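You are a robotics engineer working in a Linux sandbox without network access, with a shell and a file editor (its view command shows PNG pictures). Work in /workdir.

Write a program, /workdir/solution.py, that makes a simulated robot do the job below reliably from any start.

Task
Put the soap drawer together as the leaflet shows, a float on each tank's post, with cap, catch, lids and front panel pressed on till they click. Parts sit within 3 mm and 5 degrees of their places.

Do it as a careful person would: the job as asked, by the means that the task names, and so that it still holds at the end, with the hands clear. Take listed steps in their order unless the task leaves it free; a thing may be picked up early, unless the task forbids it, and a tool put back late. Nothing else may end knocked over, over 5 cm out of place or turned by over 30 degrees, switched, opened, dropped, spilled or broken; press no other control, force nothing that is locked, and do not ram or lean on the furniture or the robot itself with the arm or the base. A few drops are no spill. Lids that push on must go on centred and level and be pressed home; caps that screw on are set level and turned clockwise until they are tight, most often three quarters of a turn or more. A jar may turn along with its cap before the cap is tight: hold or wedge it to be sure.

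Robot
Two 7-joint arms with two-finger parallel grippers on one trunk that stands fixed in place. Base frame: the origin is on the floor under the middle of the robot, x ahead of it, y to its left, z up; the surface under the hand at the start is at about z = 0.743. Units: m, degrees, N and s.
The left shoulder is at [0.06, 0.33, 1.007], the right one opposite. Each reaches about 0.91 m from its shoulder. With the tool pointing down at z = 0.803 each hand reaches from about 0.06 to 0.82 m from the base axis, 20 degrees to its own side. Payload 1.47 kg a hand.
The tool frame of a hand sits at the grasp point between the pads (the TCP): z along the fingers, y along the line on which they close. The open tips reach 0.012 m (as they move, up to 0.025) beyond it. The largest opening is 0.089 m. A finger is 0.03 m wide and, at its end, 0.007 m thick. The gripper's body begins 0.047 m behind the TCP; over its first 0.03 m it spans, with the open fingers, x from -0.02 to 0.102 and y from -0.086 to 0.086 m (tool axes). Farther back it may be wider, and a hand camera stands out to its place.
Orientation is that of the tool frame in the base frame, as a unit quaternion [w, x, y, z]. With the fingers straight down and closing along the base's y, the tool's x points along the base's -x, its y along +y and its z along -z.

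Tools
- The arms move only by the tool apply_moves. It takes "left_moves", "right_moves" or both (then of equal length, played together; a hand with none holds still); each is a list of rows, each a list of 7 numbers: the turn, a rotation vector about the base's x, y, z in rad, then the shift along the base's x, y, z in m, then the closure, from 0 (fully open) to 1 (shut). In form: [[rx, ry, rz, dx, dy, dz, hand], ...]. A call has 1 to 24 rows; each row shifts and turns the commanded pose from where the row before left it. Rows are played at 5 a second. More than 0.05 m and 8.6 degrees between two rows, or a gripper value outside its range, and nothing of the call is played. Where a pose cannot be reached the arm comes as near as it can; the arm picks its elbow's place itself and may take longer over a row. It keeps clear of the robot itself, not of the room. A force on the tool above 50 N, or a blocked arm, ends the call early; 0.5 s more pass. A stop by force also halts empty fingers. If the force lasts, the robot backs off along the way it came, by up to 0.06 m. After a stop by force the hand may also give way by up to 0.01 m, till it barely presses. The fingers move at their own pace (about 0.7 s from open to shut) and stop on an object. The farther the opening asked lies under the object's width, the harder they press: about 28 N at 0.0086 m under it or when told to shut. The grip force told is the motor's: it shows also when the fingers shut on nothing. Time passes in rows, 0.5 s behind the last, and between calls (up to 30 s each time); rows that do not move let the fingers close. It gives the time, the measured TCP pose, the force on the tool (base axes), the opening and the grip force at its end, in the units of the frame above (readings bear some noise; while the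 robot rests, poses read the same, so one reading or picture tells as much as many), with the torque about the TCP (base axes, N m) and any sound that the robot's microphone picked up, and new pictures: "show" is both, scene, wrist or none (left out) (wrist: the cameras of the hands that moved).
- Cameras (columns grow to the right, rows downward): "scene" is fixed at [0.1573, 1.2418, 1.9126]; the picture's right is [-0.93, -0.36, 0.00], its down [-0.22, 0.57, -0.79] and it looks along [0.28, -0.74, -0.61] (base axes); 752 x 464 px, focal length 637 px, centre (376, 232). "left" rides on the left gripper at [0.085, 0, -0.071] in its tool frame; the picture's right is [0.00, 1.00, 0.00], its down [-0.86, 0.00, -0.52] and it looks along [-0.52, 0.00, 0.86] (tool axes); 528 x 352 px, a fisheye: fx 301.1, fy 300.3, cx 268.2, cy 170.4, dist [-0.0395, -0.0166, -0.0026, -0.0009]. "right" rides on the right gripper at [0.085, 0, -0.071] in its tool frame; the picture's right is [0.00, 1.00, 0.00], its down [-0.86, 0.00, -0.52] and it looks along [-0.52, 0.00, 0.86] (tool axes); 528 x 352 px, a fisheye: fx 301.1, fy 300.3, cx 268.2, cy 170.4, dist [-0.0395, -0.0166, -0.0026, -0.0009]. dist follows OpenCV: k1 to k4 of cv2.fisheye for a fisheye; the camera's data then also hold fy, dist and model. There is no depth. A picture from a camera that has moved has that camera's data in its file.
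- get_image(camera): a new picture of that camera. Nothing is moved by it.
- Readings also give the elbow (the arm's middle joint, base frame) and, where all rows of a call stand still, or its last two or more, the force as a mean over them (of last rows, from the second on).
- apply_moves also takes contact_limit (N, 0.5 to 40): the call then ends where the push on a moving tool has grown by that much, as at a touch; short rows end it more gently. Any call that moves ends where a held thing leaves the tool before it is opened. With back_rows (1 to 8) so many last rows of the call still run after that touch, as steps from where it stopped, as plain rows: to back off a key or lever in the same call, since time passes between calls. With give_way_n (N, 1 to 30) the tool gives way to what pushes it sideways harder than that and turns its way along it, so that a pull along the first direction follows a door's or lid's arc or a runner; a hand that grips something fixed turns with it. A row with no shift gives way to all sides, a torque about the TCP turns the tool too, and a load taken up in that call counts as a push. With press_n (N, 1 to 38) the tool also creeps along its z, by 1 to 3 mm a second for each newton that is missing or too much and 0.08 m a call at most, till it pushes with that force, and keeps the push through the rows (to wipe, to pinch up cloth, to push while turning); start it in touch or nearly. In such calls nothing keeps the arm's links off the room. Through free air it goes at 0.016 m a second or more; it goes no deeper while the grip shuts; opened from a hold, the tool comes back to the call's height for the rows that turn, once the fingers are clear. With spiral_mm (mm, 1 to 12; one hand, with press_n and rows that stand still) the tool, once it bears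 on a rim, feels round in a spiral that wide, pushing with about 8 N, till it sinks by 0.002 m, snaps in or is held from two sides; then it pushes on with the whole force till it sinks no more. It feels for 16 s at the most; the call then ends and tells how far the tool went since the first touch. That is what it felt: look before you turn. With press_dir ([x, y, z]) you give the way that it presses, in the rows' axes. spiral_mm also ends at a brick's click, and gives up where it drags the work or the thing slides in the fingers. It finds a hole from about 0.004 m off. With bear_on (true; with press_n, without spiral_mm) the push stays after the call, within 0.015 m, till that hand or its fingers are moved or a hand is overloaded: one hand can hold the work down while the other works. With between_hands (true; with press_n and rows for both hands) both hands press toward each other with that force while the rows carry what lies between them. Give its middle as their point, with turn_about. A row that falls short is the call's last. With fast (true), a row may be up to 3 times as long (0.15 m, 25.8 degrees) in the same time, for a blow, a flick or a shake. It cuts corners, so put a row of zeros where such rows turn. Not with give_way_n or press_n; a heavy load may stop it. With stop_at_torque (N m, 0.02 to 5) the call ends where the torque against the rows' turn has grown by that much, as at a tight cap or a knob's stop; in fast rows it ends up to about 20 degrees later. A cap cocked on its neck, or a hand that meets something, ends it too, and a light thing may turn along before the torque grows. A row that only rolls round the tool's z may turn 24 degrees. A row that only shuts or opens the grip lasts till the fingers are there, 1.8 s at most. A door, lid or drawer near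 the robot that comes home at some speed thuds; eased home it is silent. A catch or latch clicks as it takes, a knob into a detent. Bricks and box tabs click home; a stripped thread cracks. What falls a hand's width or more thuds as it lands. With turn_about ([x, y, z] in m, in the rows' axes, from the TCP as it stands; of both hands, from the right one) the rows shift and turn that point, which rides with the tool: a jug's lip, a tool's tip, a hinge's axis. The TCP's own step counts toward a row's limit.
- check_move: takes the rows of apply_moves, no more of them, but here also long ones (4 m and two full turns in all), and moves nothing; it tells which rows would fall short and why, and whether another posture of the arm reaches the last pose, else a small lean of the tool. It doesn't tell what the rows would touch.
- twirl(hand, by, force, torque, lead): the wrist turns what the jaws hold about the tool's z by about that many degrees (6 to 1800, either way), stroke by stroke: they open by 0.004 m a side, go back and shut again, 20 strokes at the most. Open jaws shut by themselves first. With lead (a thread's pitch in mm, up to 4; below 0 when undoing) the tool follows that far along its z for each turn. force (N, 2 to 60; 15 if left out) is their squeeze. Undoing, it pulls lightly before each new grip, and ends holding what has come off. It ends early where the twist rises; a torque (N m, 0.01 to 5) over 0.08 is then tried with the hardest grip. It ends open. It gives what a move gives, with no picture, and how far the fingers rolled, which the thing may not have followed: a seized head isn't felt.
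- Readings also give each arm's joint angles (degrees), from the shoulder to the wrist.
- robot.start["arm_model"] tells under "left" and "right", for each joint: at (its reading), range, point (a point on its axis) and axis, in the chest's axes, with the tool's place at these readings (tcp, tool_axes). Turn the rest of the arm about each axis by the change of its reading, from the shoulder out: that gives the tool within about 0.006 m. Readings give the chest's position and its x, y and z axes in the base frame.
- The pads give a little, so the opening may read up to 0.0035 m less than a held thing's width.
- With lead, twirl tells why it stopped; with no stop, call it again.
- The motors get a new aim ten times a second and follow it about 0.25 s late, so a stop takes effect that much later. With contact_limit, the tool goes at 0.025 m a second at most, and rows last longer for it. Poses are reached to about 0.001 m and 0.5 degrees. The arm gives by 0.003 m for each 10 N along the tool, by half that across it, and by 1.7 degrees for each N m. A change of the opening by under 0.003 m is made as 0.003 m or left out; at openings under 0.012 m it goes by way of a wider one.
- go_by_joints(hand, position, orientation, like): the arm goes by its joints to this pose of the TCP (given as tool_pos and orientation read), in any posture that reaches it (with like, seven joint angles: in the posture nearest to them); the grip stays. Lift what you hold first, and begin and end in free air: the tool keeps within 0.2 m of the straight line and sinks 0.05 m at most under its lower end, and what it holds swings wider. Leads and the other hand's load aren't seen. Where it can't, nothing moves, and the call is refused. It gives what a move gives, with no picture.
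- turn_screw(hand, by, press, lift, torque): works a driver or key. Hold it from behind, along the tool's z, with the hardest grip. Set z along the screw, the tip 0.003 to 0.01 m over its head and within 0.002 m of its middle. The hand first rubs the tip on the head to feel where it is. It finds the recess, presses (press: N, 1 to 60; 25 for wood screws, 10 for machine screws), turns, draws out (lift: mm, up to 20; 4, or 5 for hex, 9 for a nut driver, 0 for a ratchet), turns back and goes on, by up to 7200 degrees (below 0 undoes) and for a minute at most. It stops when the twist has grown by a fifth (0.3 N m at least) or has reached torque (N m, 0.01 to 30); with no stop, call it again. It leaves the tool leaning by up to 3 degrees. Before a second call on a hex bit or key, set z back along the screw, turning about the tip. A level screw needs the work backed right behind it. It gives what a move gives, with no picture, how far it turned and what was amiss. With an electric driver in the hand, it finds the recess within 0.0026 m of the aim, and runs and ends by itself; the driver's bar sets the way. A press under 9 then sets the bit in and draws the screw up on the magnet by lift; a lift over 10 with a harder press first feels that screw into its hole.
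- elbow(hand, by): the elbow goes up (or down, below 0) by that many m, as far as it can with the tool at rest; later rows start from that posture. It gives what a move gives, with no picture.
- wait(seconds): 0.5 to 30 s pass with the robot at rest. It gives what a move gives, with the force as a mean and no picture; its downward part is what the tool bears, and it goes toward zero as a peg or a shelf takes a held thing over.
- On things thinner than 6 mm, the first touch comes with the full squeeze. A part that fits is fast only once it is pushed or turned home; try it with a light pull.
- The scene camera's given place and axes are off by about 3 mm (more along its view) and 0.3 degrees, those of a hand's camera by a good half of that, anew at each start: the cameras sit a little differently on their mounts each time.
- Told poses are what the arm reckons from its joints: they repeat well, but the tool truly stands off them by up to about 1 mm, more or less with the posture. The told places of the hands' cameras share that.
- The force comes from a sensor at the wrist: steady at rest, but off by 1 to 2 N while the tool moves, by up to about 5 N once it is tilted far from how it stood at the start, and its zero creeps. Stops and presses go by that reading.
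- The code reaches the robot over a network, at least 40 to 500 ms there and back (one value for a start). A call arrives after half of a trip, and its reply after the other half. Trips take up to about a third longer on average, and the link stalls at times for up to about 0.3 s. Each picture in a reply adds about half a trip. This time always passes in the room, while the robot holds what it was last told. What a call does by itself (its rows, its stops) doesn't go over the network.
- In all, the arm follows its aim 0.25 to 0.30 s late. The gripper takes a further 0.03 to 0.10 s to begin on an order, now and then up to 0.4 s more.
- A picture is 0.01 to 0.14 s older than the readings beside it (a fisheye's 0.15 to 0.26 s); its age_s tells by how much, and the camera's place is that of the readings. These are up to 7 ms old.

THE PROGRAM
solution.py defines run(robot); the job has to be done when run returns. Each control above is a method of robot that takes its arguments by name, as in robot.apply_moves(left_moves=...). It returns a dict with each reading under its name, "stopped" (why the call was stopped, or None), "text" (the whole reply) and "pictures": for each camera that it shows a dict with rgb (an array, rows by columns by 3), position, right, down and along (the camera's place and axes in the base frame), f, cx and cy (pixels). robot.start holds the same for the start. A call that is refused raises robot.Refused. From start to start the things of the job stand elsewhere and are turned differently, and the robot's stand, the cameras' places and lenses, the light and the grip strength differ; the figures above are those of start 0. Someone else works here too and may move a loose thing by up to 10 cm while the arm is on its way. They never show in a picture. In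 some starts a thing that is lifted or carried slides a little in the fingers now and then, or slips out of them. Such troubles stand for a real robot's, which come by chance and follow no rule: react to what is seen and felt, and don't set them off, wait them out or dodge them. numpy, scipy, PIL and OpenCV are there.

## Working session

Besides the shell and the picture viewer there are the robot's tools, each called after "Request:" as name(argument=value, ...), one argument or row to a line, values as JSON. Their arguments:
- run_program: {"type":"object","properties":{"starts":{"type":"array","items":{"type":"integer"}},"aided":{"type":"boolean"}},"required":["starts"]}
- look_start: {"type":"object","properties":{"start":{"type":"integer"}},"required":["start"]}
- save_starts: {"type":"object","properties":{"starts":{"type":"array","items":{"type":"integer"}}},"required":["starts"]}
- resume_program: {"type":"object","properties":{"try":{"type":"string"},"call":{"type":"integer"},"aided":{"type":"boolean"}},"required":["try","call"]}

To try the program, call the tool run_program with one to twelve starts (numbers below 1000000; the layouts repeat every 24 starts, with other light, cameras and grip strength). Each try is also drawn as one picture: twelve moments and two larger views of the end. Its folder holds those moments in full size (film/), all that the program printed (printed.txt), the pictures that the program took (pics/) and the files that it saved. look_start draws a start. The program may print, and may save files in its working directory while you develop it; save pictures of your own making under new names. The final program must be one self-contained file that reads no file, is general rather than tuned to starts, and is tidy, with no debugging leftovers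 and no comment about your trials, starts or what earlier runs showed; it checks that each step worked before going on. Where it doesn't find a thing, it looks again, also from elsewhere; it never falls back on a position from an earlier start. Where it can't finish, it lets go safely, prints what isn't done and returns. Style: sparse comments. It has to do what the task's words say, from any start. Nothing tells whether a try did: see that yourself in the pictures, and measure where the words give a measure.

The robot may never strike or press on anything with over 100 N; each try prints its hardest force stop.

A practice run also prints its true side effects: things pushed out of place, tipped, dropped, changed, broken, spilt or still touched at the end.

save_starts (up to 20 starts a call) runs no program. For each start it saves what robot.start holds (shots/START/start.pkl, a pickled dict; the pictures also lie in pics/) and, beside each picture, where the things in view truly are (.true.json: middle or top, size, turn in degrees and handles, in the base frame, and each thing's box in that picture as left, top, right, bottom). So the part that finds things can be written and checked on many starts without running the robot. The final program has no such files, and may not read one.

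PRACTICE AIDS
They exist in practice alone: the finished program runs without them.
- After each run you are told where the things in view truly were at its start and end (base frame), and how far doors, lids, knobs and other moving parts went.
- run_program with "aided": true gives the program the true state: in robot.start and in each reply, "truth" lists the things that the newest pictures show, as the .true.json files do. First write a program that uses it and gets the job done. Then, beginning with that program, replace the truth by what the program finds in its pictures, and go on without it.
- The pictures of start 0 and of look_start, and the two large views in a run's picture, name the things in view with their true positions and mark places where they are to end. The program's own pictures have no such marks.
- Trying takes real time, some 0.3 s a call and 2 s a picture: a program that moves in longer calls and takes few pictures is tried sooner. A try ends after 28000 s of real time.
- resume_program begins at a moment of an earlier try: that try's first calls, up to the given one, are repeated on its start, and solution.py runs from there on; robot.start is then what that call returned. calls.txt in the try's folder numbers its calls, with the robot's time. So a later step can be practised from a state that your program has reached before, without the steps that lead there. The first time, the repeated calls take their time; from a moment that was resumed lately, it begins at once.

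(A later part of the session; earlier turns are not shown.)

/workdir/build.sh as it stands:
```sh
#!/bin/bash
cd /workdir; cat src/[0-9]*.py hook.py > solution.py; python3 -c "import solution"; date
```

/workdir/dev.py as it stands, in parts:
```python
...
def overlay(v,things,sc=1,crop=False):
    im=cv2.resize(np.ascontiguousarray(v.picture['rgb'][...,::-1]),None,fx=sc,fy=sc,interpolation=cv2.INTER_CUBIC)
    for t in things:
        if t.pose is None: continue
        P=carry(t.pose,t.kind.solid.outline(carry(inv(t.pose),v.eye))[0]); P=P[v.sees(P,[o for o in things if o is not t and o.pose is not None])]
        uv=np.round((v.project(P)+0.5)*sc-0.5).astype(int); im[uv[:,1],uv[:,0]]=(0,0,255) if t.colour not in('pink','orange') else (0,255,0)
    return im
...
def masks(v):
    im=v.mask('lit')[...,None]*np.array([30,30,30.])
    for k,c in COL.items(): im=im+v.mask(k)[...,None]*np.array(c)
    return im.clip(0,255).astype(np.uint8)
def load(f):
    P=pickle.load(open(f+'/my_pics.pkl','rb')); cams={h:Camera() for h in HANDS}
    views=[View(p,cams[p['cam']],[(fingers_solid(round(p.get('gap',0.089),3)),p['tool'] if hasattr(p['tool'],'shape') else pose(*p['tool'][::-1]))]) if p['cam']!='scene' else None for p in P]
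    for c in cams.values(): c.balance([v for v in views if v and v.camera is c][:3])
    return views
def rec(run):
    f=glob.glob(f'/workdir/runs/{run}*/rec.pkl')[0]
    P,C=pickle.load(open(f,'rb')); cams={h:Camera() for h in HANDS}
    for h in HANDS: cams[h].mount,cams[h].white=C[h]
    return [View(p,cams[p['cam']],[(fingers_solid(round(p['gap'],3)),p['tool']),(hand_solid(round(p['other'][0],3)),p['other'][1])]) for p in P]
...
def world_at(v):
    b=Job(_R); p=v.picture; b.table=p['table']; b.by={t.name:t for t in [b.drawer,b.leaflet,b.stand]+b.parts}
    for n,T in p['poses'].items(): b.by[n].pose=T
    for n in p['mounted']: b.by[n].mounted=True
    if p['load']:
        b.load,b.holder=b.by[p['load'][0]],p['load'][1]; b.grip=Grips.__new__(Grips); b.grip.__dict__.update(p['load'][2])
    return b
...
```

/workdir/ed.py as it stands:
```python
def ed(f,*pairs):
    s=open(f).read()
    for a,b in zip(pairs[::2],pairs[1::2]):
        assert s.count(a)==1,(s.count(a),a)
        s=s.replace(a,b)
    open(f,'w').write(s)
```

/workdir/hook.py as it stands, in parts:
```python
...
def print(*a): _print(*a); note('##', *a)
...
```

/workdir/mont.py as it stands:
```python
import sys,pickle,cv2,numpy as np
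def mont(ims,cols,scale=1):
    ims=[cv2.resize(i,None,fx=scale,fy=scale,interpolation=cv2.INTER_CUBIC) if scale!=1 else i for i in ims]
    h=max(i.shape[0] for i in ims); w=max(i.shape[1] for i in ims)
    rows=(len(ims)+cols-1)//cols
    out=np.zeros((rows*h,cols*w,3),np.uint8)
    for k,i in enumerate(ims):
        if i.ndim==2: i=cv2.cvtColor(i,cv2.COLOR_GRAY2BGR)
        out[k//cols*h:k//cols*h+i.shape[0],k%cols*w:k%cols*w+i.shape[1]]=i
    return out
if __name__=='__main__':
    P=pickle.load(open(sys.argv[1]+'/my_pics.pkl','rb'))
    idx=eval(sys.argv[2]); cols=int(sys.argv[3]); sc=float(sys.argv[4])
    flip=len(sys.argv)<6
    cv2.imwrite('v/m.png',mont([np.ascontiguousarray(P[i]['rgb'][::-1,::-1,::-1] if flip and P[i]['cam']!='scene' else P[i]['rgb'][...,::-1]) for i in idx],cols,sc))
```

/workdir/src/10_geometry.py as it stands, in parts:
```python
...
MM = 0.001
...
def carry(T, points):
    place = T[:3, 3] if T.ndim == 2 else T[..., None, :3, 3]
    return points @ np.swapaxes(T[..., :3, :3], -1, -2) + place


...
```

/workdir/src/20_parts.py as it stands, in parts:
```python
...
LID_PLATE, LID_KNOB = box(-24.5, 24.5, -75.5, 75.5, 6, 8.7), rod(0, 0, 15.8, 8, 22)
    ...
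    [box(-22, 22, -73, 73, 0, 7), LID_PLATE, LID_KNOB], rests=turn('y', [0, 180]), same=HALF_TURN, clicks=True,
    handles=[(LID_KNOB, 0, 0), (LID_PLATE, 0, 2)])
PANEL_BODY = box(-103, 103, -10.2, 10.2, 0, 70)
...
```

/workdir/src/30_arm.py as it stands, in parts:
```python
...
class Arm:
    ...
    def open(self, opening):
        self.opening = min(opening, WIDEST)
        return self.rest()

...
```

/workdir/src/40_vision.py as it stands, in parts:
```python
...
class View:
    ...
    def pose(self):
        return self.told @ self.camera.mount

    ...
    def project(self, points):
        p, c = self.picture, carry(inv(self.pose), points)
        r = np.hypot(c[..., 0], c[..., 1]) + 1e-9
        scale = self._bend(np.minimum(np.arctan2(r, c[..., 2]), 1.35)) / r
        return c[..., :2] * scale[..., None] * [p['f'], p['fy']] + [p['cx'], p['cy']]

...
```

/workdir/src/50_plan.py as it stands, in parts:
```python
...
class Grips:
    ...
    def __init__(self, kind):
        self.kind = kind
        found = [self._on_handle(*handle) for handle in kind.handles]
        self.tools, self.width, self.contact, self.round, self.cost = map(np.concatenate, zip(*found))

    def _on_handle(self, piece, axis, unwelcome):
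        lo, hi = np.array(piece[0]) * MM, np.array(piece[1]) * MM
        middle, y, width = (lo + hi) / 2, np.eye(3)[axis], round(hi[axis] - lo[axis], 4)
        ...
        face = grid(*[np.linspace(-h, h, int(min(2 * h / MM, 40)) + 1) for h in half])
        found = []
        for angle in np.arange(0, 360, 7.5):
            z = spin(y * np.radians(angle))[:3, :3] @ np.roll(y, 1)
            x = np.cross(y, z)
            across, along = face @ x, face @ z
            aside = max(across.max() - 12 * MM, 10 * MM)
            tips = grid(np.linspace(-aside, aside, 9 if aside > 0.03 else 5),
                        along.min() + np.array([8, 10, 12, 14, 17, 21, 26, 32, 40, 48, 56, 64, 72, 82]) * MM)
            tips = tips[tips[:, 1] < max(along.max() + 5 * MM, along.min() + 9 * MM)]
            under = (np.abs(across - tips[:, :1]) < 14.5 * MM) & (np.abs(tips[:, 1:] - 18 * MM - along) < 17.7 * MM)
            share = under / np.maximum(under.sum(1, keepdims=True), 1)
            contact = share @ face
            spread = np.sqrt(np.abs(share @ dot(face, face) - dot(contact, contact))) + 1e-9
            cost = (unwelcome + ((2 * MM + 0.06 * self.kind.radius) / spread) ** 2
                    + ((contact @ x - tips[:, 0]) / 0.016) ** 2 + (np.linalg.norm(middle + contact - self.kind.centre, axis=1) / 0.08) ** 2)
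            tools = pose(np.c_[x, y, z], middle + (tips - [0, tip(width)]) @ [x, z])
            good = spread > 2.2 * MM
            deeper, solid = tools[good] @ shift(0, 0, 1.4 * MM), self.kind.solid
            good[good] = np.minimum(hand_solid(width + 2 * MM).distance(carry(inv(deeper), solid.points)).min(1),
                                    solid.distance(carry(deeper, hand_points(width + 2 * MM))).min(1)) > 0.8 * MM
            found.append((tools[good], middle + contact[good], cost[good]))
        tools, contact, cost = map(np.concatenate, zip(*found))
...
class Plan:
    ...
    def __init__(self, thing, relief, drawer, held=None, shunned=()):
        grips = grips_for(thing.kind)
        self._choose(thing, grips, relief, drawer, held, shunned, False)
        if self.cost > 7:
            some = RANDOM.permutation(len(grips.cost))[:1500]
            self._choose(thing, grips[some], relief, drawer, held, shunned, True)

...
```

```bash
cd /workdir && python3 - <<'E'
from ed import ed
ed('src/50_plan.py',"[8, 10, 12, 14, 17, 21,","[7, 8, 9, 10, 11, 12.5, 14, 17, 21,",
"""map(np.concatenate, zip(*found))

    def _on_handle""","""map(np.concatenate, zip(*found))
        self.cost -= self.cost.min()

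    def _on_handle""",
"((2 * MM + 0.06 * self.kind.radius) / spread) ** 2","((2 * MM + 0.06 * min(self.kind.radius, 0.04)) / spread) ** 2",
"if self.cost > 7:","if self.cost > 5:")
ed('src/20_parts.py',"(LID_PLATE, 0, 2)]","(LID_PLATE, 0, 3)]")
E
./build.sh; python3 t_plan.py "[0,2,3,7,8,9,16,20,21,23]" | cut -c1-220
```

```text
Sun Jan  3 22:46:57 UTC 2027
2224 0.0 0.5; 15520 0.0 0.5; 14064 0.0 0.8; 19026 0.0 4.8; 3078 0.0 0.1; 5616 0.0 0.5; 12680 0.0 0.9; 
0 4.9r 30/45 w16 |1.6l 22/22 w24 |0.1r 8/8 w6    |0.3l 0/0 w49   |0.3r 0/0 w49   |1.6l 0/0 w28   |1.6r 0/0 w28   |0.0r 0/0 w32   |1.1l 8/8 w32   |1.7l 16/0 w20   7
2 1.9r 15/15 w16 |0.5l 8/8 w24   |0.1r 8/8 w6    |3.9l 15/15 w2  |0.3r 0/0 w49   |3.9r 15/15 w28 |1.0l 0/0 w28   |2.3r 15/15 w32 |0.0l 0/0 w32   |1.7l 16/0 w20   6
3 2.0r 15/15 w16 |1.7l 15/15 w26 |0.0r 3/0 w6    |1.1l 15/15 w49 |0.3r 0/0 w49   |1.6l 0/0 w28   |1.0r 0/0 w28   |0.7r 8/8 w32   |0.0l 0/0 w32   |1.0l 8/0 w20    6
7 2.7r 22/22 w16 |0.4l 0/0 w24   |0.1r 8/8 w6    |0.6l 8/8 w49   |0.5r 8/8 w49   |1.6r 0/0 w28   |1.6l 0/0 w28   |0.2r 0/0 w32   |0.0l 0/0 w32   |7.4lT 11/7 w20  7
8 4.3r 30/30 w16 |1.0l 15/15 w26 |0.3r 15/15 w6  |0.3l 0/0 w49   |0.3r 0/0 w49   |1.8l 0/0 w28   |2.5r 7/8 w28   |1.3r 15/15 w32 |0.0l 0/0 w32   |0.1l 0/0 w20    6
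9 1.0r 0/0 w16   |0.5l 8/7 w26   |1.0r 15/15 w6  |4.2l 22/22 w2  |0.3r 0/0 w49   |3.6r 22/22 w28 |1.6l 0/0 w28   |2.4r 15/15 w32 |0.0l 0/0 w32   |4.0l 33/7 w20   6
16 4.9rH 17/0 w23 |0.4l 0/0 w26   |0.2r 8/8 w6    |0.6l 8/8 w49   |0.4l 8/8 w49   |1.0r 0/0 w28   |1.7l 0/0 w28   |0.0r 0/0 w32   |0.0l 0/0 w32   |0.1l 0/0 w20    7
20 4.8r 30/45 w16 |0.4l 0/0 w26   |0.0r 3/0 w6    |0.4l 8/8 w49   |0.3l 0/0 w49   |1.0r 0/0 w28   |1.6l 0/0 w28   |0.0r 0/0 w32   |0.0l 0/0 w32   |4.8l 32/22 w20  6
21 6.8rT 33/45 w16|0.5l 8/8 w26   |3.5rT 18/15 w28|0.3l 0/0 w49   |0.3l 0/0 w49   |1.0l 0/0 w28   |1.6l 0/0 w28   |0.9l 8/8 w32   |0.0l 0/0 w32   |0.2l 8/8 w20    7
23 5.4lH 22/15 w23|0.4l 0/0 w24   |4.0rT 26/22 w73|3.5l 0/0 w2    |0.4l 8/8 w49   |2.2l 8/8 w28   |1.6l 0/0 w28   |0.0l 0/0 w32   |0.0l 0/0 w32   |5.8lHT 0/0 w70  8
```

Request:
run_program(
  starts=[3,10,0,5],
  aided=true,
)

```text
start 3: the program ran to its end; ended at 590 s after 269 calls; force stops 0; side effects: none; picture: runs/009_start3/film.png
truly, at the start (base frame, m): soap drawer middle [0.638, 0.035, 0.776], turned -95.0 degrees; blue detergent tank middle [0.591, 0.24, 0.778], turned 89.0 degrees; tank float middle [0.556, 0.39, 0.758], turned 63.0 degrees; pink softener tank middle [0.575, -0.162, 0.778], turned -99.0 degrees; tank float middle [0.518, -0.313, 0.758], turned 74.0 degrees; powder flap middle [0.604, -0.353, 0.783], turned -83.0 degrees; blue tank lid middle [0.669, -0.265, 0.76], turned -96.0 degrees; pink tank lid middle [0.564, 0.321, 0.76], turned -98.0 degrees; siphon cap middle [0.714, -0.165, 0.775], turned 91.0 degrees; release catch middle [0.721, 0.404, 0.759], turned -84.0 degrees; drawer front panel middle [0.771, 0.295, 0.784], turned -101.0 degrees; slotted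 rest middle [0.602, -0.353, 0.757], turned -83.0 degrees
truly, at the end (base frame, m): soap drawer middle [0.639, 0.04, 0.776], turned -95.0 degrees; blue detergent tank middle [0.643, 0.105, 0.785], turned -95.0 degrees; pink softener tank middle [0.631, -0.024, 0.785], turned -95.0 degrees; powder flap middle [0.631, 0.04, 0.786], turned -95.0 degrees; blue tank lid middle [0.637, 0.106, 0.819], turned -95.0 degrees; pink tank lid middle [0.625, -0.023, 0.819], turned -95.0 degrees; siphon cap middle [0.716, 0.033, 0.782], turned -171.0 degrees; release catch middle [0.728, -0.038, 0.798], turned -95.0 degrees; drawer front panel middle [0.54, 0.049, 0.792], turned -95.0 degrees; slotted rest middle [0.602, -0.354, 0.757], turned -82.0 degrees; trinket dish middle [0.931, -0.533, 0.761], turned -107.0 degrees

start 10: the program ran to its end; ended at 1481 s after 600 calls; force stops 0; side effects: none; picture: runs/009_start10/film.png
truly, at the start (base frame, m): soap drawer middle [0.591, 0.143, 0.759], turned 1.0 degrees; blue detergent tank middle [0.555, 0.311, 0.761], turned -84.0 degrees; tank float middle [0.536, 0.509, 0.741], turned 115.0 degrees; pink softener tank middle [0.511, -0.067, 0.761], turned -117.0 degrees; tank float middle [0.587, -0.273, 0.741], turned 59.0 degrees; powder flap middle [0.723, -0.212, 0.766], turned -82.0 degrees; blue tank lid middle [0.531, -0.194, 0.743], turned -89.0 degrees; pink tank lid middle [0.512, 0.41, 0.743], turned -84.0 degrees; siphon cap middle [0.706, -0.108, 0.758], turned 86.0 degrees; release catch middle [0.65, 0.413, 0.742], turned -112.0 degrees; drawer front panel middle [0.723, 0.374, 0.767], turned -93.0 degrees; slotted rest middle [0.721, -0.213, 0.74], turned -82.0 degrees
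truly, at the end (base frame, m): soap drawer middle [0.59, 0.143, 0.759], turned 1.0 degrees; blue detergent tank middle [0.525, 0.139, 0.768], turned 1.0 degrees; tank float middle [0.524, 0.169, 0.752], turned -165.0 degrees; pink softener tank middle [0.654, 0.141, 0.768], turned 1.0 degrees; tank float middle [0.524, 0.168, 0.77], turned -1.0 degrees; powder flap middle [0.59, 0.136, 0.769], turned -179.0 degrees; blue tank lid middle [0.531, -0.194, 0.743], turned -89.0 degrees; pink tank lid middle [0.512, 0.41, 0.743], turned -84.0 degrees; siphon cap middle [0.588, 0.22, 0.765], turned -150.0 degrees; release catch middle [0.657, 0.24, 0.781], turned 1.0 degrees; drawer front panel middle [0.723, 0.374, 0.767], turned -93.0 degrees; slotted rest middle [0.721, -0.213, 0.74], turned -82.0 degrees; pillar candle middle [0.947, 0.646, 0.791], turned -78.0 degrees; trinket dish middle [0.939, -0.434, 0.744], turned -102.0 degrees
Trying again: the fingers missed the siphon cap.
Trying again: the siphon cap is not where it was.
Trying again: the float of the blue tank is not in its place.
Trying again: the float of the blue tank is not where it was seen.
Trying again: the float of the blue tank is not in its place.
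Trying again: the float of the blue tank is not where it was seen.
Trying again: the float of the blue tank is not where it was seen.
Trying again: the float of the blue tank is not where it was seen.
Trying again: the float of the blue tank is not where it was seen.
Trying again: the float of the blue tank is not where it was seen.
Trying again: the float of the blue tank is not where it was seen.
Trying again: the float of the blue tank is nowhere in sight.
Trying again: the float of the blue tank is not where it was seen.
Trying again: the float of the blue tank is not where it was seen.
Trying again: the float of the blue tank is not where it was seen.
Trying again: the float of the blue tank is not where it was seen.
Not done: the float of the blue tank is not fitted.
Not done: the float of the pink tank is not fitted.
Not done: the blue lid is not fitted.
Not done: the pink lid is not fitted.
Not done: the front panel is not fitted.

start 0: the program ran to its end; ended at 828 s after 458 calls; force stops 0; side effects: none; picture: runs/009_start0/film.png
truly, at the start (base frame, m): soap drawer middle [0.609, -0.055, 0.77], turned -58.0 degrees; blue detergent tank middle [0.636, 0.146, 0.772], turned 90.0 degrees; tank float middle [0.628, 0.309, 0.752], turned 104.0 degrees; pink softener tank middle [0.56, -0.249, 0.772], turned -104.0 degrees; tank float middle [0.406, -0.329, 0.752], turned 111.0 degrees; powder flap middle [0.763, -0.446, 0.777], turned -66.0 degrees; blue tank lid middle [0.545, -0.338, 0.754], turned -84.0 degrees; pink tank lid middle [0.583, 0.246, 0.754], turned -101.0 degrees; siphon cap middle [0.706, -0.349, 0.761], turned -133.0 degrees; release catch middle [0.73, 0.274, 0.753], turned 102.0 degrees; drawer front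 panel middle [0.796, 0.209, 0.778], turned -100.0 degrees; slotted rest middle [0.761, -0.446, 0.751], turned -66.0 degrees
truly, at the end (base frame, m): soap drawer middle [0.608, -0.055, 0.77], turned -58.0 degrees; blue detergent tank middle [0.571, -0.001, 0.779], turned -58.0 degrees; pink softener tank middle [0.64, -0.111, 0.779], turned -58.0 degrees; tank float middle [0.39, -0.399, 0.752], turned 108.0 degrees; powder flap middle [0.601, -0.059, 0.78], turned 122.0 degrees; blue tank lid middle [0.545, -0.338, 0.754], turned -84.0 degrees; pink tank lid middle [0.583, 0.246, 0.754], turned -101.0 degrees; siphon cap middle [0.674, -0.014, 0.776], turned -74.0 degrees; release catch middle [0.726, -0.064, 0.792], turned 122.0 degrees; drawer front panel middle [0.796, 0.209, 0.778], turned -100.0 degrees; slotted rest middle [0.762, -0.446, 0.751], turned -66.0 degrees; trinket dish middle [0.92, -0.636, 0.755], turned -108.0 degrees
Trying again: the blue tank slipped out of the fingers.
Trying again: the blue tank slipped out of the fingers.
Trying again: the blue tank slipped out of the fingers.
Trying again: the float of the blue tank is not in its place.
Trying again: the float of the blue tank is not where it was seen.
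Trying again: the left hand did not get through.
Trying again: the left hand did not get through.
Trying again: the left hand did not get through.
Trying again: the left hand did not get through.
Trying again: the left hand did not get through.
Trying again: the left hand did not get through.
Trying again: the left hand did not get through.
Trying again: the left hand did not get through.
Trying again: the left hand did not get through.
Trying again: the left hand did not get through.
Trying again: the left hand did not get through.
Trying again: the left hand did not get through.
Not done: the float of the blue tank is not fitted.
Not done: the float of the pink tank is not fitted.
Not done: the blue lid is not fitted.
Not done: the pink lid is not fitted.
Not done: the front panel is not fitted.

start 5: the program ran to its end; ended at 503 s after 259 calls; force stops 0; side effects: none; picture: runs/009_start5/film.png
truly, at the start (base frame, m): soap drawer middle [0.639, 0.141, 0.775], turned -94.0 degrees; blue detergent tank middle [0.557, 0.325, 0.777], turned -107.0 degrees; tank float middle [0.563, 0.552, 0.757], turned 125.0 degrees; pink softener tank middle [0.581, -0.049, 0.777], turned -94.0 degrees; tank float middle [0.474, -0.249, 0.757], turned 103.0 degrees; powder flap middle [0.667, -0.257, 0.782], turned -103.0 degrees; blue tank lid middle [0.532, -0.123, 0.759], turned -90.0 degrees; pink tank lid middle [0.617, 0.419, 0.759], turned -88.0 degrees; siphon cap middle [0.672, -0.133, 0.766], turned 80.0 degrees; release catch middle [0.665, 0.476, 0.758], turned -97.0 degrees; drawer front panel middle [0.774, 0.416, 0.783], turned -95.0 degrees; slotted rest middle [0.665, -0.256, 0.756], turned -103.0 degrees
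truly, at the end (base frame, m): soap drawer middle [0.634, 0.146, 0.775], turned -95.0 degrees; blue detergent tank middle [0.636, 0.211, 0.784], turned -95.0 degrees; pink softener tank middle [0.626, 0.082, 0.784], turned -95.0 degrees; powder flap middle [0.626, 0.146, 0.785], turned -95.0 degrees; blue tank lid middle [0.63, 0.212, 0.818], turned 85.0 degrees; pink tank lid middle [0.62, 0.082, 0.818], turned -95.0 degrees; siphon cap middle [0.711, 0.139, 0.781], turned -106.0 degrees; release catch middle [0.724, 0.068, 0.797], turned -95.0 degrees; drawer front panel middle [0.535, 0.154, 0.791], turned -95.0 degrees; slotted rest middle [0.665, -0.256, 0.756], turned -104.0 degrees; pillar candle middle [0.992, 0.664, 0.807], turned -79.0 degrees; trinket dish middle [0.975, -0.415, 0.76], turned -103.0 degrees
```

```bash
cd /workdir; grep -v photo runs/009_start3/log.txt | cut -c1-170
```

```text
 24 PLAN siphon cap 1.98 right seat  tilts 15 15 w 15.60
 27 behind siphon cap 0.98 80 0.38 0.03
 33 gap 16.00 15.60 [0.5 0.2 -0.7]
 36 drawer 0.97 160 [-0.7 -0.2 -0.4] 0.07 [0.1 0.1]
 36 load 1 0.86 12 0.89 15 32 [0.7 0.8]  [0.1 -0.1 0.3 0 0.4 0] [-0.5 -0.2 0.9 0 0.6 0.4]
 36 TRUTH rel [-0.6 -0.5 -0.8] drawer [0 0.6 1.1] yaw -76 tilt 1
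 41 sink [-0.1 0 0.7] [0.3 -0.1 0.2]
 42 press 13 [-0.4 -0.7 13.1] [-0.2 0.5 0.1]
 43    >  snap
 43 press 22 [-0.4 -1.5 21.5] [0.4 -0.1 -0.8]
 44 ease [2.1 0 2.2]
 48 drawer 0.99 191 [0.2 -0.1 -0.2] 0.05 [0.1 0.1]
 48 confirm 0.97 80 [0.0 0 0] 0.15
 48 TRUTH rel [-0.3 0.2 0.4] drawer [0.2 0.6 1.0] yaw -76 tilt 0
 48 PLAN release catch 1.61 left seat  tilts 15 15 w 26.00
 51 behind release catch 0.86 56 0.79 1.05
 57 gap 26.00 26.00 [1.2 -0.4 2.2]
 60 drawer 0.96 181 [0.1 0 0.1] 0.10 [0.1 0.1]
 60 load 1 0.63 2 0.85 24 49 [0.7 0.7] SLID [-0.3 -0.1 -0.1 0 -0.3 -0.1] [-2.3 -0.2 4.5 0.1 -3.5 -0.2]
 62 load 2 0.77 33 0.90 32 96 [0.3 0.3]  [0.2 -0.1 -0.2 0 0.2 0] [1.6 -0.1 -1.3 0 -2.0 -0.1]
 63 TRUTH rel [-1.7 -0.1 -1.7] drawer [0.2 0.5 1.1] yaw 0 tilt 3
 68 sink [0.2 -0.2 10.0] [0.3 0.2 0.7]
 69    > it sank and bears again, or is held from two sides; the comm 
 69 spiral [-2.7 -1.7 -0.1] [0.8 0.3 1.3]
 71 sink [-2.6 -1.7 -0.1] [0.3 0.5 2.2]
 72 press 13 [-2.4 2.0 13.1] [-2.6 -1.7 -0.3]
 73 press 22 [-3.9 2.4 23.1] [-2.6 -1.9 -0.3]
 74    >  snap
 74 press 30 [-2.7 2.7 30.2] [-2.5 -1.4 -2.2]
 75 ease [-0.8 1.4 3.9]
 79 drawer 0.95 253 [-1.0 -0.9 0.3] 0.50 [0.1 0.1]
 79 confirm 0.93 54 [-0.5 0 0.1] 0.27
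 79 TRUTH rel [0.0 -0.2 -0.3] drawer [0.2 0.7 1.4] yaw 1 tilt 0
 79 PLAN powder flap 0.01 right seat  tilts 2 0 w 6.00
 82 behind powder flap 0.80 119 0.57 1.25
 87 gap 6.00 6.00 [-0.1 -0.2 0.4]
 90 drawer 0.91 278 [-0.8 0.2 -0.1] 0.13 [0.1 0.1]
 90 load 1 0.86 33 0.96 42 88 [1.1 1.3] SLID [0.0 -0.1 0 -0.1 0.2 -0.1] [-3.5 0 0.8 -0.1 2.8 -0.2]
 93 load 2 0.84 68 0.92 90 192 [0.3 0.2] SLID [0.9 -0.1 -0.1 0 -0.7 0] [2.3 -0.2 0.4 0 -2.6 0]
 95 TRUTH rel [0.2 -0.6 -1.4] drawer [-0.5 0.9 1.2] yaw 1 tilt 0
100 sink [0.6 -0.2 35.8] [-0.3 -0.2 -0.2]
105 sink [-0.3 -0.8 -0.3] [-0.1 0.2 0.3]
109 drawer 0.87 253 [0.1 0 0] 0.04 [0.1 0.1]
109 confirm 0.83 116 [0.6 -0.1 0.1] 0.54
109 TRUTH rel [0.3 -0.3 0.3] drawer [-0.4 0.8 1.2] yaw 0 tilt 1
109 PLAN blue tank 1.10 left seat  tilts 8 8 w 49.00
112 behind blue tank 0.91 170 0.65 0.26
118 gap 49.20 49.00 [-0.4 0 2.9]
122 drawer 0.91 216 [1.1 0.1 0.1] 0.29 [0.2 0.2]
122 load 1 0.96 111 0.96 110 147 [0.1 0.2]  [-0.2 0.6 0.3 0.1 0.4 -0.2] [-0.3 0.6 0.3 0.1 0.5 -0.2]
122 TRUTH rel [0.8 0 -0.2] drawer [0.7 0.9 1.4] yaw 0 tilt 1
127 sink [0.5 -0.2 34.7] [-0.4 0.7 0.3]
128    > it sank and bears again, or is held from two sides; the comm 
128 spiral [-0.5 0.2 -0.7] [0.3 0.4 0.3]
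130 sink [-0.4 0.3 -0.7] [0.7 0.2 0.1]
134 drawer 0.78 341 [-0.9 0.4 0.1] 0.45 [0.1 0.1]
134 confirm 0.93 128 [-0.6 -0.1 0.2] 0.53
134 TRUTH rel [-0.8 1.0 0.4] drawer [0.9 0.3 1.4] yaw -1 tilt 0
134 PLAN pink tank 0.26 right seat  tilts 0 0 w 49.00
137 behind pink tank 0.98 111 0.71 0.15
143 gap 49.20 49.00 [0.0 -0.2 -0.4]
146 drawer 0.65 177 [-0.9 -0.6 0] 0.04 [0.2 0.3]
146 load 1 0.95 96 0.95 102 89 [0.4 0.2]  [-0.1 -0.5 1.1 0.1 0 0.4] [-2.0 -0.5 1.7 -0.5 0.4 0.3]
146 TRUTH rel [-0.1 0.7 -0.4] drawer [-0.1 -0.3 1.4] yaw -1 tilt 0
151 sink [0.8 0.1 -0.3] [-0.2 -0.3 2.5]
155 drawer 0.68 245 [0.1 0.2 -0.4] 0.04 [0.1 0.2]
155 confirm 0.97 111 [0.2 -0.1 0.5] 0.82
155 TRUTH rel [-1.1 -0.4 0.2] drawer [0.0 1.0 0.9] yaw 0 tilt 0
155 PLAN float of the blue tank 1.56 left seat  tilts 0 0 w 28.00
158 behind float of the blue tank 0.91 68 0.38 0.00
164 gap 27.20 28.00 [0.6 0.3 0.4]
167 drawer 0.82 258 [0.6 0.4 -0.2] 0.16 [0.1 0.1]
167 load 1 0.94 23 0.93 23 33 [0.5 0.6]  [0.0 -0.1 0 0 0.4 0] [0.0 -0.1 0 0 0.7 -0.2]
167 tank 0.64 71 [0.3 0.1 0]
167 TRUTH rel [-0.6 -1.2 0.3] drawer [0.6 1.4 0.7] yaw 48 tilt 0
169 sink [0.2 -0.3 12.6] [0.6 0.1 0.3]
173 drawer 0.86 285 [0 0 0.1] 0.03 [0.1 0.1]
173 confirm 0.73 29 [0.6 0.3 0.3] 0.08
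173 TRUTH rel [-0.6 0.3 -1.1] drawer [0.6 1.4 0.8] yaw 43 tilt 0
173 PLAN float of the pink tank 0.96 right seat  tilts 0 0 w 28.00
176 behind float of the pink tank 0.97 68 0.15 0.01
182 gap 27.20 28.00 [0.2 -0.5 -0.7]
185 drawer 0.84 340 [-0.5 -0.3 0.3] 0.02 [0.1 0.1]
185 load 1 0.94 21 0.94 23 33 [0.5 0.6]  [0.1 0 0.3 0 0.3 0] [-0.3 0 0.7 0.2 0.4 5.4]
185 tank 0.95 70 [0.2 -0.4 0]
185 TRUTH rel [0.1 -1.5 -0.2] drawer [0.1 1.1 1.1] yaw 134 tilt 0
190 sink [-0.2 -0.3 11.7] [-0.2 -0.6 -0.5]
194 drawer 0.84 353 [0 0.2 0.1] 0.16 [0.1 0.1]
194 confirm 0.85 30 [0.3 -0.6 0.3] 0.08
194 TRUTH rel [-0.1 -0.6 -1.1] drawer [0.0 1.3 1.1] yaw 135 tilt 0
194 PLAN blue lid 0.66 right seat  tilts 7 8 w 31.60
196 behind blue lid 0.99 180 0.19 0.02
202 gap 32.00 31.60 [-0.3 -0.8 0]
205 drawer 0.89 409 [0.0 -0.5 0.1] 0.20 [0.1 0.1]
205 load 1 0.96 48 0.96 44 100 [0.2 0.4]  [-0.3 0 -0.1 -0.1 0.3 0.1] [-0.5 -0.1 -0.3 0 0.8 -0.1]
205 tank 0.52 31 [-0.1 -0.5 0]
205 TRUTH rel [-0.6 -0.9 0.3] drawer [0.1 0.8 1.2] yaw -1 tilt 1
210 sink [0.3 0.6 1.3] [-0.2 -0.8 0.6]
211    >  snap
211 press 13 [-0.2 -1.7 11.8] [0.1 0.2 -0.1]
212 ease [0.9 -0.4 2.0]
216 drawer 0.89 487 [-0.2 0.4 0] 0.05 [0.1 0.1]
216 confirm 0.99 180 [-0.2 0.1 -0.3] 0.29
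216 TRUTH rel [-0.6 -0.9 0.4] drawer [-0.1 1.2 1.2] yaw -1 tilt 0
216 PLAN pink lid 0.00 left seat  tilts 0 0 w 31.60
219 behind pink lid 0.99 197 0.70 0.00
225 gap 31.60 31.60 [0.4 0.3 0.4]
228 drawer 0.84 283 [0.4 -0.7 0.1] 0.04 [0.1 0.1]
228 load 1 0.94 54 0.95 56 102 [0.2 0.4]  [0.1 0.2 -0.1 -0.2 -0.3 0.3] [0.1 0.2 0 -0.3 -0.5 0.3]
228 tank 0.41 36 [0 0.4 0]
228 TRUTH rel [0.1 -0.6 -0.8] drawer [0.3 0.6 1.3] yaw 0 tilt 0
233 sink [0.9 -0.7 0.5] [0.4 0.1 0.9]
234 press 13 [0.4 0.1 12.7] [0.5 -0.4 0.2]
235 press 22 [-0.5 0.8 21.9] [0.7 -0.5 -0.1]
236    >  snap
236 press 30 [-2.7 2.2 31.3] [0.5 -0.6 -1.2]
237 ease [0.9 -1.1 2.1]
241 drawer 0.88 288 [0.4 0 0] 0.02 [0.1 0.1]
241 confirm 0.98 197 [0 0.3 -0.3] 0.36
241 TRUTH rel [0.2 -0.9 0.2] drawer [0.7 0.6 1.4] yaw 0 tilt 0
241 PLAN front panel 0.96 left seat  tilts 8 0 w 20.40
243 behind front panel 0.81 129 1.38 0.33
249 gap 21.20 20.40 [0.7 -0.1 0.7]
252 drawer 0.88 486 [0.3 0.4 0.2] 0.12 [0.3 0.1]
252 load 1 0.92 28 0.90 28 63 [8.0 0.5]  [0 -0.3 -0.7 -0.1 0.8 0.3] [-0.6 -0.1 -1.5 -0.5 0.4 0.3]
255 load 2 0.91 126 0.91 128 212 [0.2 0.2]  [-1.1 -0.2 1.1 0 -0.8 -0.1] [-1.3 -0.2 1.3 -0.1 -0.7 -0.1]
257 TRUTH rel [-1.1 0.3 -1.4] drawer [1.0 1.0 1.6] yaw 0 tilt 0
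262 sink [-0.6 -0.7 35.2] [0.6 -0.1 -0.4]
263    > it sank and bears again, or is held from two sides; the comm snap
263 spiral [2.2 5.9 -0.5] [0.3 0.5 0.8]
268 drawer 0.85 602 [3.2 5.7 -0.2] 0.35 [0.1 0.1]
268 confirm 0.77 110 [-0.1 0.2 0.2] 0.44
268 TRUTH rel [-0.5 -0.2 0] drawer [1.2 0.7 1.4] yaw 0 tilt 0
269 cpu 35.47 t 589.70
```

```bash
cd /workdir && ls -l --time-style=full-iso runs/009_*/log.txt runs/009_*/solution.py runs/008_*/log.txt | awk '{print $7,$9}'; for s in 0 3 5 10; do grep -c photo runs/009_start$s/log.txt; tail -1 runs/009_start$s/log.txt; done; grep -v photo runs/009_start0/log.txt | cut -c1-170 | awk '$1>=105' | head -70
```

```text
22:24:55.343615685 runs/008_start10/log.txt
22:32:17.218298857 runs/008_start3/log.txt
22:35:54.210293783 runs/008_start4/log.txt
23:01:06.374062972 runs/009_start0/log.txt
22:48:43.633412152 runs/009_start0/solution.py
23:10:29.716928084 runs/009_start10/log.txt
22:48:42.576283905 runs/009_start10/solution.py
22:58:43.137284609 runs/009_start3/log.txt
22:48:44.849914360 runs/009_start3/solution.py
22:58:03.029305490 runs/009_start5/log.txt
22:48:44.702956959 runs/009_start5/solution.py
81
437 cpu 52.59 t 827.90
43
269 cpu 35.47 t 589.70
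44
259 cpu 38.03 t 502.90
185
600 cpu 121.10 t 1480.60
105 gap 6.10 6.00 [-1.4 0.2 -0.1]
109 drawer 0.90 250 [-0.2 -0.8 -0.2] 0.05 [0.1 0.1]
109 load 1 0.82 32 0.84 35 93 [1.2 2.0]  [0.0 -0.3 0 -0.1 0.1 0] [1.5 -0.3 -5.8 0 -3.7 0.1]
111 load 2 0.87 78 0.89 83 199 [0.3 0.3]  [-1.1 -0.2 -0.1 -0.1 -0.9 0] [-2.1 -0.2 -0.1 -0.1 -0.2 0]
112 TRUTH rel [0.4 0.1 0.8] drawer [0.2 0.6 0.7] yaw -180 tilt 0
117 sink [0.5 -0.4 2.3] [-0.9 0.1 0]
121 drawer 0.81 302 [-0.3 0.2 0] 0.03 [0.1 0.1]
121 confirm 0.80 94 [0.0 0.2 0.2] 0.70
121 TRUTH rel [-0.6 -1.1 0.3] drawer [-0.1 0.9 0.6] yaw -180 tilt 0
121 PLAN blue tank 0.26 left seat  tilts 0 0 w 49.00
124 behind blue tank 0.93 132 0.64 0.11
130 gap 48.70 49.00 [-0.2 0.2 0.5]
132    > the held thing left the tool; the commanded pose is now the  
132 ## Trying again: the blue tank slipped out of the fingers.
144 drawer 0.92 1655 [0.6 0.1 0.1] 0.12 [0.1 0.1]
144 PLAN blue tank 0.26 left seat  tilts 0 0 w 49.00
148 behind blue tank 0.83 132 3.54 0.16
154 gap 49.30 49.00 [0.1 0.2 -0.1]
156    > the held thing left the tool; the commanded pose is now the  
156 ## Trying again: the blue tank slipped out of the fingers.
168 drawer 0.91 1665 [-0.1 0 -0.2] 0.08 [0.1 0.1]
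168 PLAN blue tank 0.26 left seat  tilts 0 0 w 49.00
172 behind blue tank 0.96 132 0.52 0.06
178 gap 49.30 49.00 [0.2 0.3 0.8]
180    > the held thing left the tool; the commanded pose is now the  
180 ## Trying again: the blue tank slipped out of the fingers.
192 drawer 0.91 1670 [0.1 -0.2 0.1] 0.06 [0.1 0.1]
192 PLAN blue tank 0.26 left seat  tilts 0 0 w 49.00
196 behind blue tank 0.98 132 0.52 0.03
202 gap 48.70 49.00 [-0.2 0 0.2]
205 drawer 0.92 251 [0.3 0.9 0] 0.11 [0.1 0.1]
205 load 1 0.89 126 0.89 126 146 [0.1 0.2]  [-0.5 0.3 0.6 0.3 -0.1 0] [-0.5 0.3 0.7 0.3 0 0]
205 TRUTH rel [0.1 -0.5 0.2] drawer [0.9 1.6 0.6] yaw 0 tilt 0
210 sink [-0.4 -0.4 -0.4] [-0.1 0.7 2.0]
214 drawer 0.80 365 [0.0 -0.1 0] 0.01 [0.1 0.1]
214 confirm 0.97 115 [-0.4 -0.3 0.4] 0.32
214 TRUTH rel [0.2 -0.3 0.4] drawer [1.0 1.5 0.6] yaw 0 tilt 0
214 PLAN pink tank 0.26 right seat  tilts 0 0 w 49.00
217 behind pink tank 0.98 115 0.67 0.12
223 gap 49.30 49.00 [-1.1 -0.3 -0.8]
226 drawer 0.82 184 [-1.5 -1.6 0] 0.07 [0.3 0.2]
226 load 1 0.95 76 0.96 85 90 [0.2 0.2] SLID [0.1 -0.3 0.6 0.1 -0.1 0.3] [-1.2 -0.4 1.0 0.1 0.2 0.3]
228 load 2 0.87 170 0.89 174 248 [0.2 0.1]  [1.0 0 -0.7 0 -0.2 -0.1] [1.3 0 -0.8 0 -0.4 -0.1]
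229 TRUTH rel [-0.2 0.2 -0.2] drawer [-0.6 -0.2 0.7] yaw 0 tilt 0
234 sink [0 0.1 0.2] [-0.7 -0.4 -0.9]
238 drawer 0.68 248 [-0.2 0.1 -0.2] 0.06 [0.2 0.1]
238 confirm 0.95 115 [0 -0.1 0.5] 1.04
238 TRUTH rel [-0.3 -0.8 0.2] drawer [-0.8 -0.1 0.5] yaw 0 tilt 0
238 PLAN float of the blue tank 1.56 left seat  tilts 0 0 w 28.00
241 behind float of the blue tank 0.92 67 0.22 0.01
247 gap 28.10 28.00 [-0.2 0 0.4]
250 drawer 0.83 267 [1.6 1.1 -0.1] 0.21 [0.1 0.1]
250 load 1 0.49 9 0.49 10 36 [1.2 1.7]  [0.1 0 0 0.1 0.2 0] [0.5 0 -0.4 0.1 0.3 0]
252 load 2 0.65 23 0.66 24 67 [0.2 0.3]  [0.0 0 0.1 0.1 0.4 0] [0.0 0.1 0.2 1.3 0.8 9.3]
253 tank 0.85 152 [-0.4 0 -0.2]
253 TRUTH rel [-0.3 0 0.6] drawer [0.8 1.1 0.4] yaw 93 tilt 0
258 sink [-0.2 -0.4 12.2] [-0.1 0.3 0.4]
262 drawer 0.85 286 [0.1 0.2 0] 0.06 [0.1 0.1]
262 confirm 0.63 26 [0.3 0.5 0.2] 0.09
265 confirm 0.46 92 [0.5 -0.4 0.9] 0.15
268 confirm 0.39 158 [0.7 -0.5 1.3] 0.29
268 ## Trying again: the float of the blue tank is not in its place.
279 drawer 0.86 2038 [-0.3 -0.4 0.4] 0.05 [0.1 0.1]
316 drawer 0.87 1494 [-0.2 0.3 0.6] 0.18 [0.1 0.1]
320 drawer 0.00 0 [0.0 0 0] 0.00 [50.0 50.0]
320 ## Trying again: the float of the blue tank is not where it was seen.
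331 drawer 0.86 2039 [0.0 -0.4 -0.2] 0.14 [0.1 0.1]
349 REFUSED go_by_joints it found no way there; nothing moved
351 REFUSED go_by_joints it found no way there; nothing moved
351 ## Trying again: the left hand did not get through.
```

```bash
cd /workdir && python3 - <<'E'
from dev import *
import re
T=pickle.load(open('runs/009_start0/trace.pkl','rb'))
for c,n,k,t in T:
    if c in (132,156,180): print(c,np.round(k['left_moves'][:3],3).tolist(),re.findall('stopped[^\n]*',t))
    if 345<=c<=351: print(c,n,len(k.get('left_moves',[])),re.findall('left_tool_pos.*|left_joint angles.*|left_orientation.*|stopped[^\n]*|.*short.*',t))
ims=[]
for r,cs in (('009_start0',(250,252,262,265,268)),('009_start10',None)):
    V=rec(r)
    if cs is None:
        i=[i for i,v in enumerate(V) if v.picture['load'] and 'float' in v.picture['load'][0]][0]; cs=[v.picture['call'] for v in V[i:i+5]]
    row=[]
    for v in V:
        if v.picture['call'] in cs:
            b=world_at(v); t=b.parts[5]; u=v.project(t.centre).astype(int); r_=int(0.035/np.linalg.norm(t.centre-v.eye)*300)
            two=[cv2.resize(cv2.copyMakeBorder(im,400,400,400,400,0)[400+3*(u[1]-r_):400+3*(u[1]+r_),400+3*(u[0]-r_):400+3*(u[0]+r_)],(260,260)) for im in (overlay(v,[t],3),cv2.resize(masks(v),None,fx=3,fy=3))]
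            row.append(np.vstack(two)); p=v.project(carry(t.pose,np.array([0.009,0,0.018 if t.pose[2,2]>0 else 0]))).round().astype(int); px=v.image[p[1],p[0]]/v.camera.white; print(v.picture['call'],px.round(),cv2.cvtColor(px[None,None],cv2.COLOR_RGB2HSV).round(2).ravel())
    ims.append(np.hstack(row))
cv2.imwrite('v/a.png',np.vstack(ims))
E
```

```text
132 [[0.0, -0.0, 0.0, 0.0, 0.0, 0.036, 1.0], [0.0, -0.0, 0.0, 0.0, 0.0, 0.036, 1.0], [-0.0, 0.0, -0.137, -0.006, -0.008, 0.004, 1.0]] ['stopped in row 1 (left hand): the held thing left the tool; the commanded pose is now the measured one']
156 [[0.0, -0.0, 0.0, 0.0, 0.0, 0.036, 1.0], [0.0, -0.0, 0.0, 0.0, 0.0, 0.036, 1.0], [-0.001, 0.0, -0.135, -0.006, -0.008, 0.004, 1.0]] ['stopped in row 3 (left hand): the held thing left the tool; the commanded pose is now the measured one']
180 [[0.0, 0.0, -0.0, 0.0, 0.0, 0.036, 1.0], [0.0, 0.0, -0.0, 0.0, 0.0, 0.036, 1.0], [-0.0, 0.001, -0.138, -0.006, -0.009, 0.004, 1.0]] ['stopped in row 2 (left hand): the held thing left the tool; the commanded pose is now the measured one']
345 apply_moves 20 ['left_tool_pos: [0.3374, -0.3408, 0.8726]', 'left_orientation: [0.057, -0.659, 0.698, -0.274]', 'left_joint angles: [61.1, 41.2, 13.1, 84.0, -47.5, 36.5, 10.1]', 'left hand out of reach, approached as far as the arm can: row 17 (row 17: the arm would meet the other arm; short by 0.003 m and 6.0 degrees)']
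346 apply_moves 3 ['left_tool_pos: [0.337, -0.3411, 0.8752]', 'left_orientation: [0.056, -0.659, 0.698, -0.275]', 'left_joint angles: [61.0, 41.0, 13.2, 83.9, -47.4, 36.7, 9.9]', 'left hand out of reach, approached as far as the arm can: row 1 (row 1: the arm would meet the other arm; short by 0.028 m and 0.0 degrees)']
347 go_by_joints 0 ['left_tool_pos: [0.3363, -0.3411, 0.8753]', 'left_orientation: [0.056, -0.659, 0.698, -0.275]', 'left_joint angles: [70.5, 40.0, 0.4, 85.1, -36.0, 32.7, 4.3]']
348 apply_moves 3 ['left_tool_pos: [0.3362, -0.342, 0.865]', 'left_orientation: [0.064, -0.649, 0.706, -0.277]', 'left_joint angles: [71.0, 41.1, -0.1, 85.0, -37.5, 32.0, 4.4]', 'left hand out of reach, approached as far as the arm can: row 1 (row 1: the arm would meet the other arm; short by 0.013 m and 2.0 degrees)']
349 apply_moves 3 ['left_tool_pos: [0.336, -0.3419, 0.8648]', 'left_orientation: [0.064, -0.649, 0.706, -0.276]', 'left_joint angles: [70.9, 41.1, -0.1, 85.0, -37.4, 32.0, 4.4]', 'left hand out of reach, approached as far as the arm can: row 1 (row 1: the arm would meet the other arm; short by 0.031 m and 0.0 degrees)']
350 apply_moves 2 ['left_tool_pos: [0.336, -0.3419, 0.8648]', 'left_orientation: [0.064, -0.649, 0.706, -0.276]', 'left_joint angles: [70.9, 41.1, -0.1, 85.0, -37.4, 32.0, 4.4]', 'left hand out of reach, approached as far as the arm can: row 1 (row 1: the arm would meet the other arm; short by 0.031 m and 6.0 degrees)']
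351 apply_moves 3 ['left_tool_pos: [0.336, -0.3419, 0.8648]', 'left_orientation: [0.064, -0.649, 0.706, -0.276]', 'left_joint angles: [70.9, 41.1, -0.1, 85.0, -37.4, 32.0, 4.4]', 'left hand out of reach, approached as far as the arm can: row 1 (row 1: the arm would meet the other arm; short by 0.031 m and 0.0 degrees)']
250 [108.  89.  80.] [ 18.84   0.26 107.89]
252 [32. 29. 28.] [11.05  0.12 32.34]
262 [61. 80. 97.] [208.02   0.37  97.06]
265 [45. 26.  9.] [29.09  0.81 45.15]
268 [74. 46. 21.] [28.39  0.72 73.58]
165 [136. 104.  80.] [ 26.08   0.41 136.19]
167 [27. 26. 22.] [44.25  0.19 27.13]
177 [66. 83. 98.] [209.26   0.33  98.18]
180 [73. 43. 16.] [27.99  0.78 72.85]
183 [65. 39. 12.] [29.95  0.82 65.23]
```

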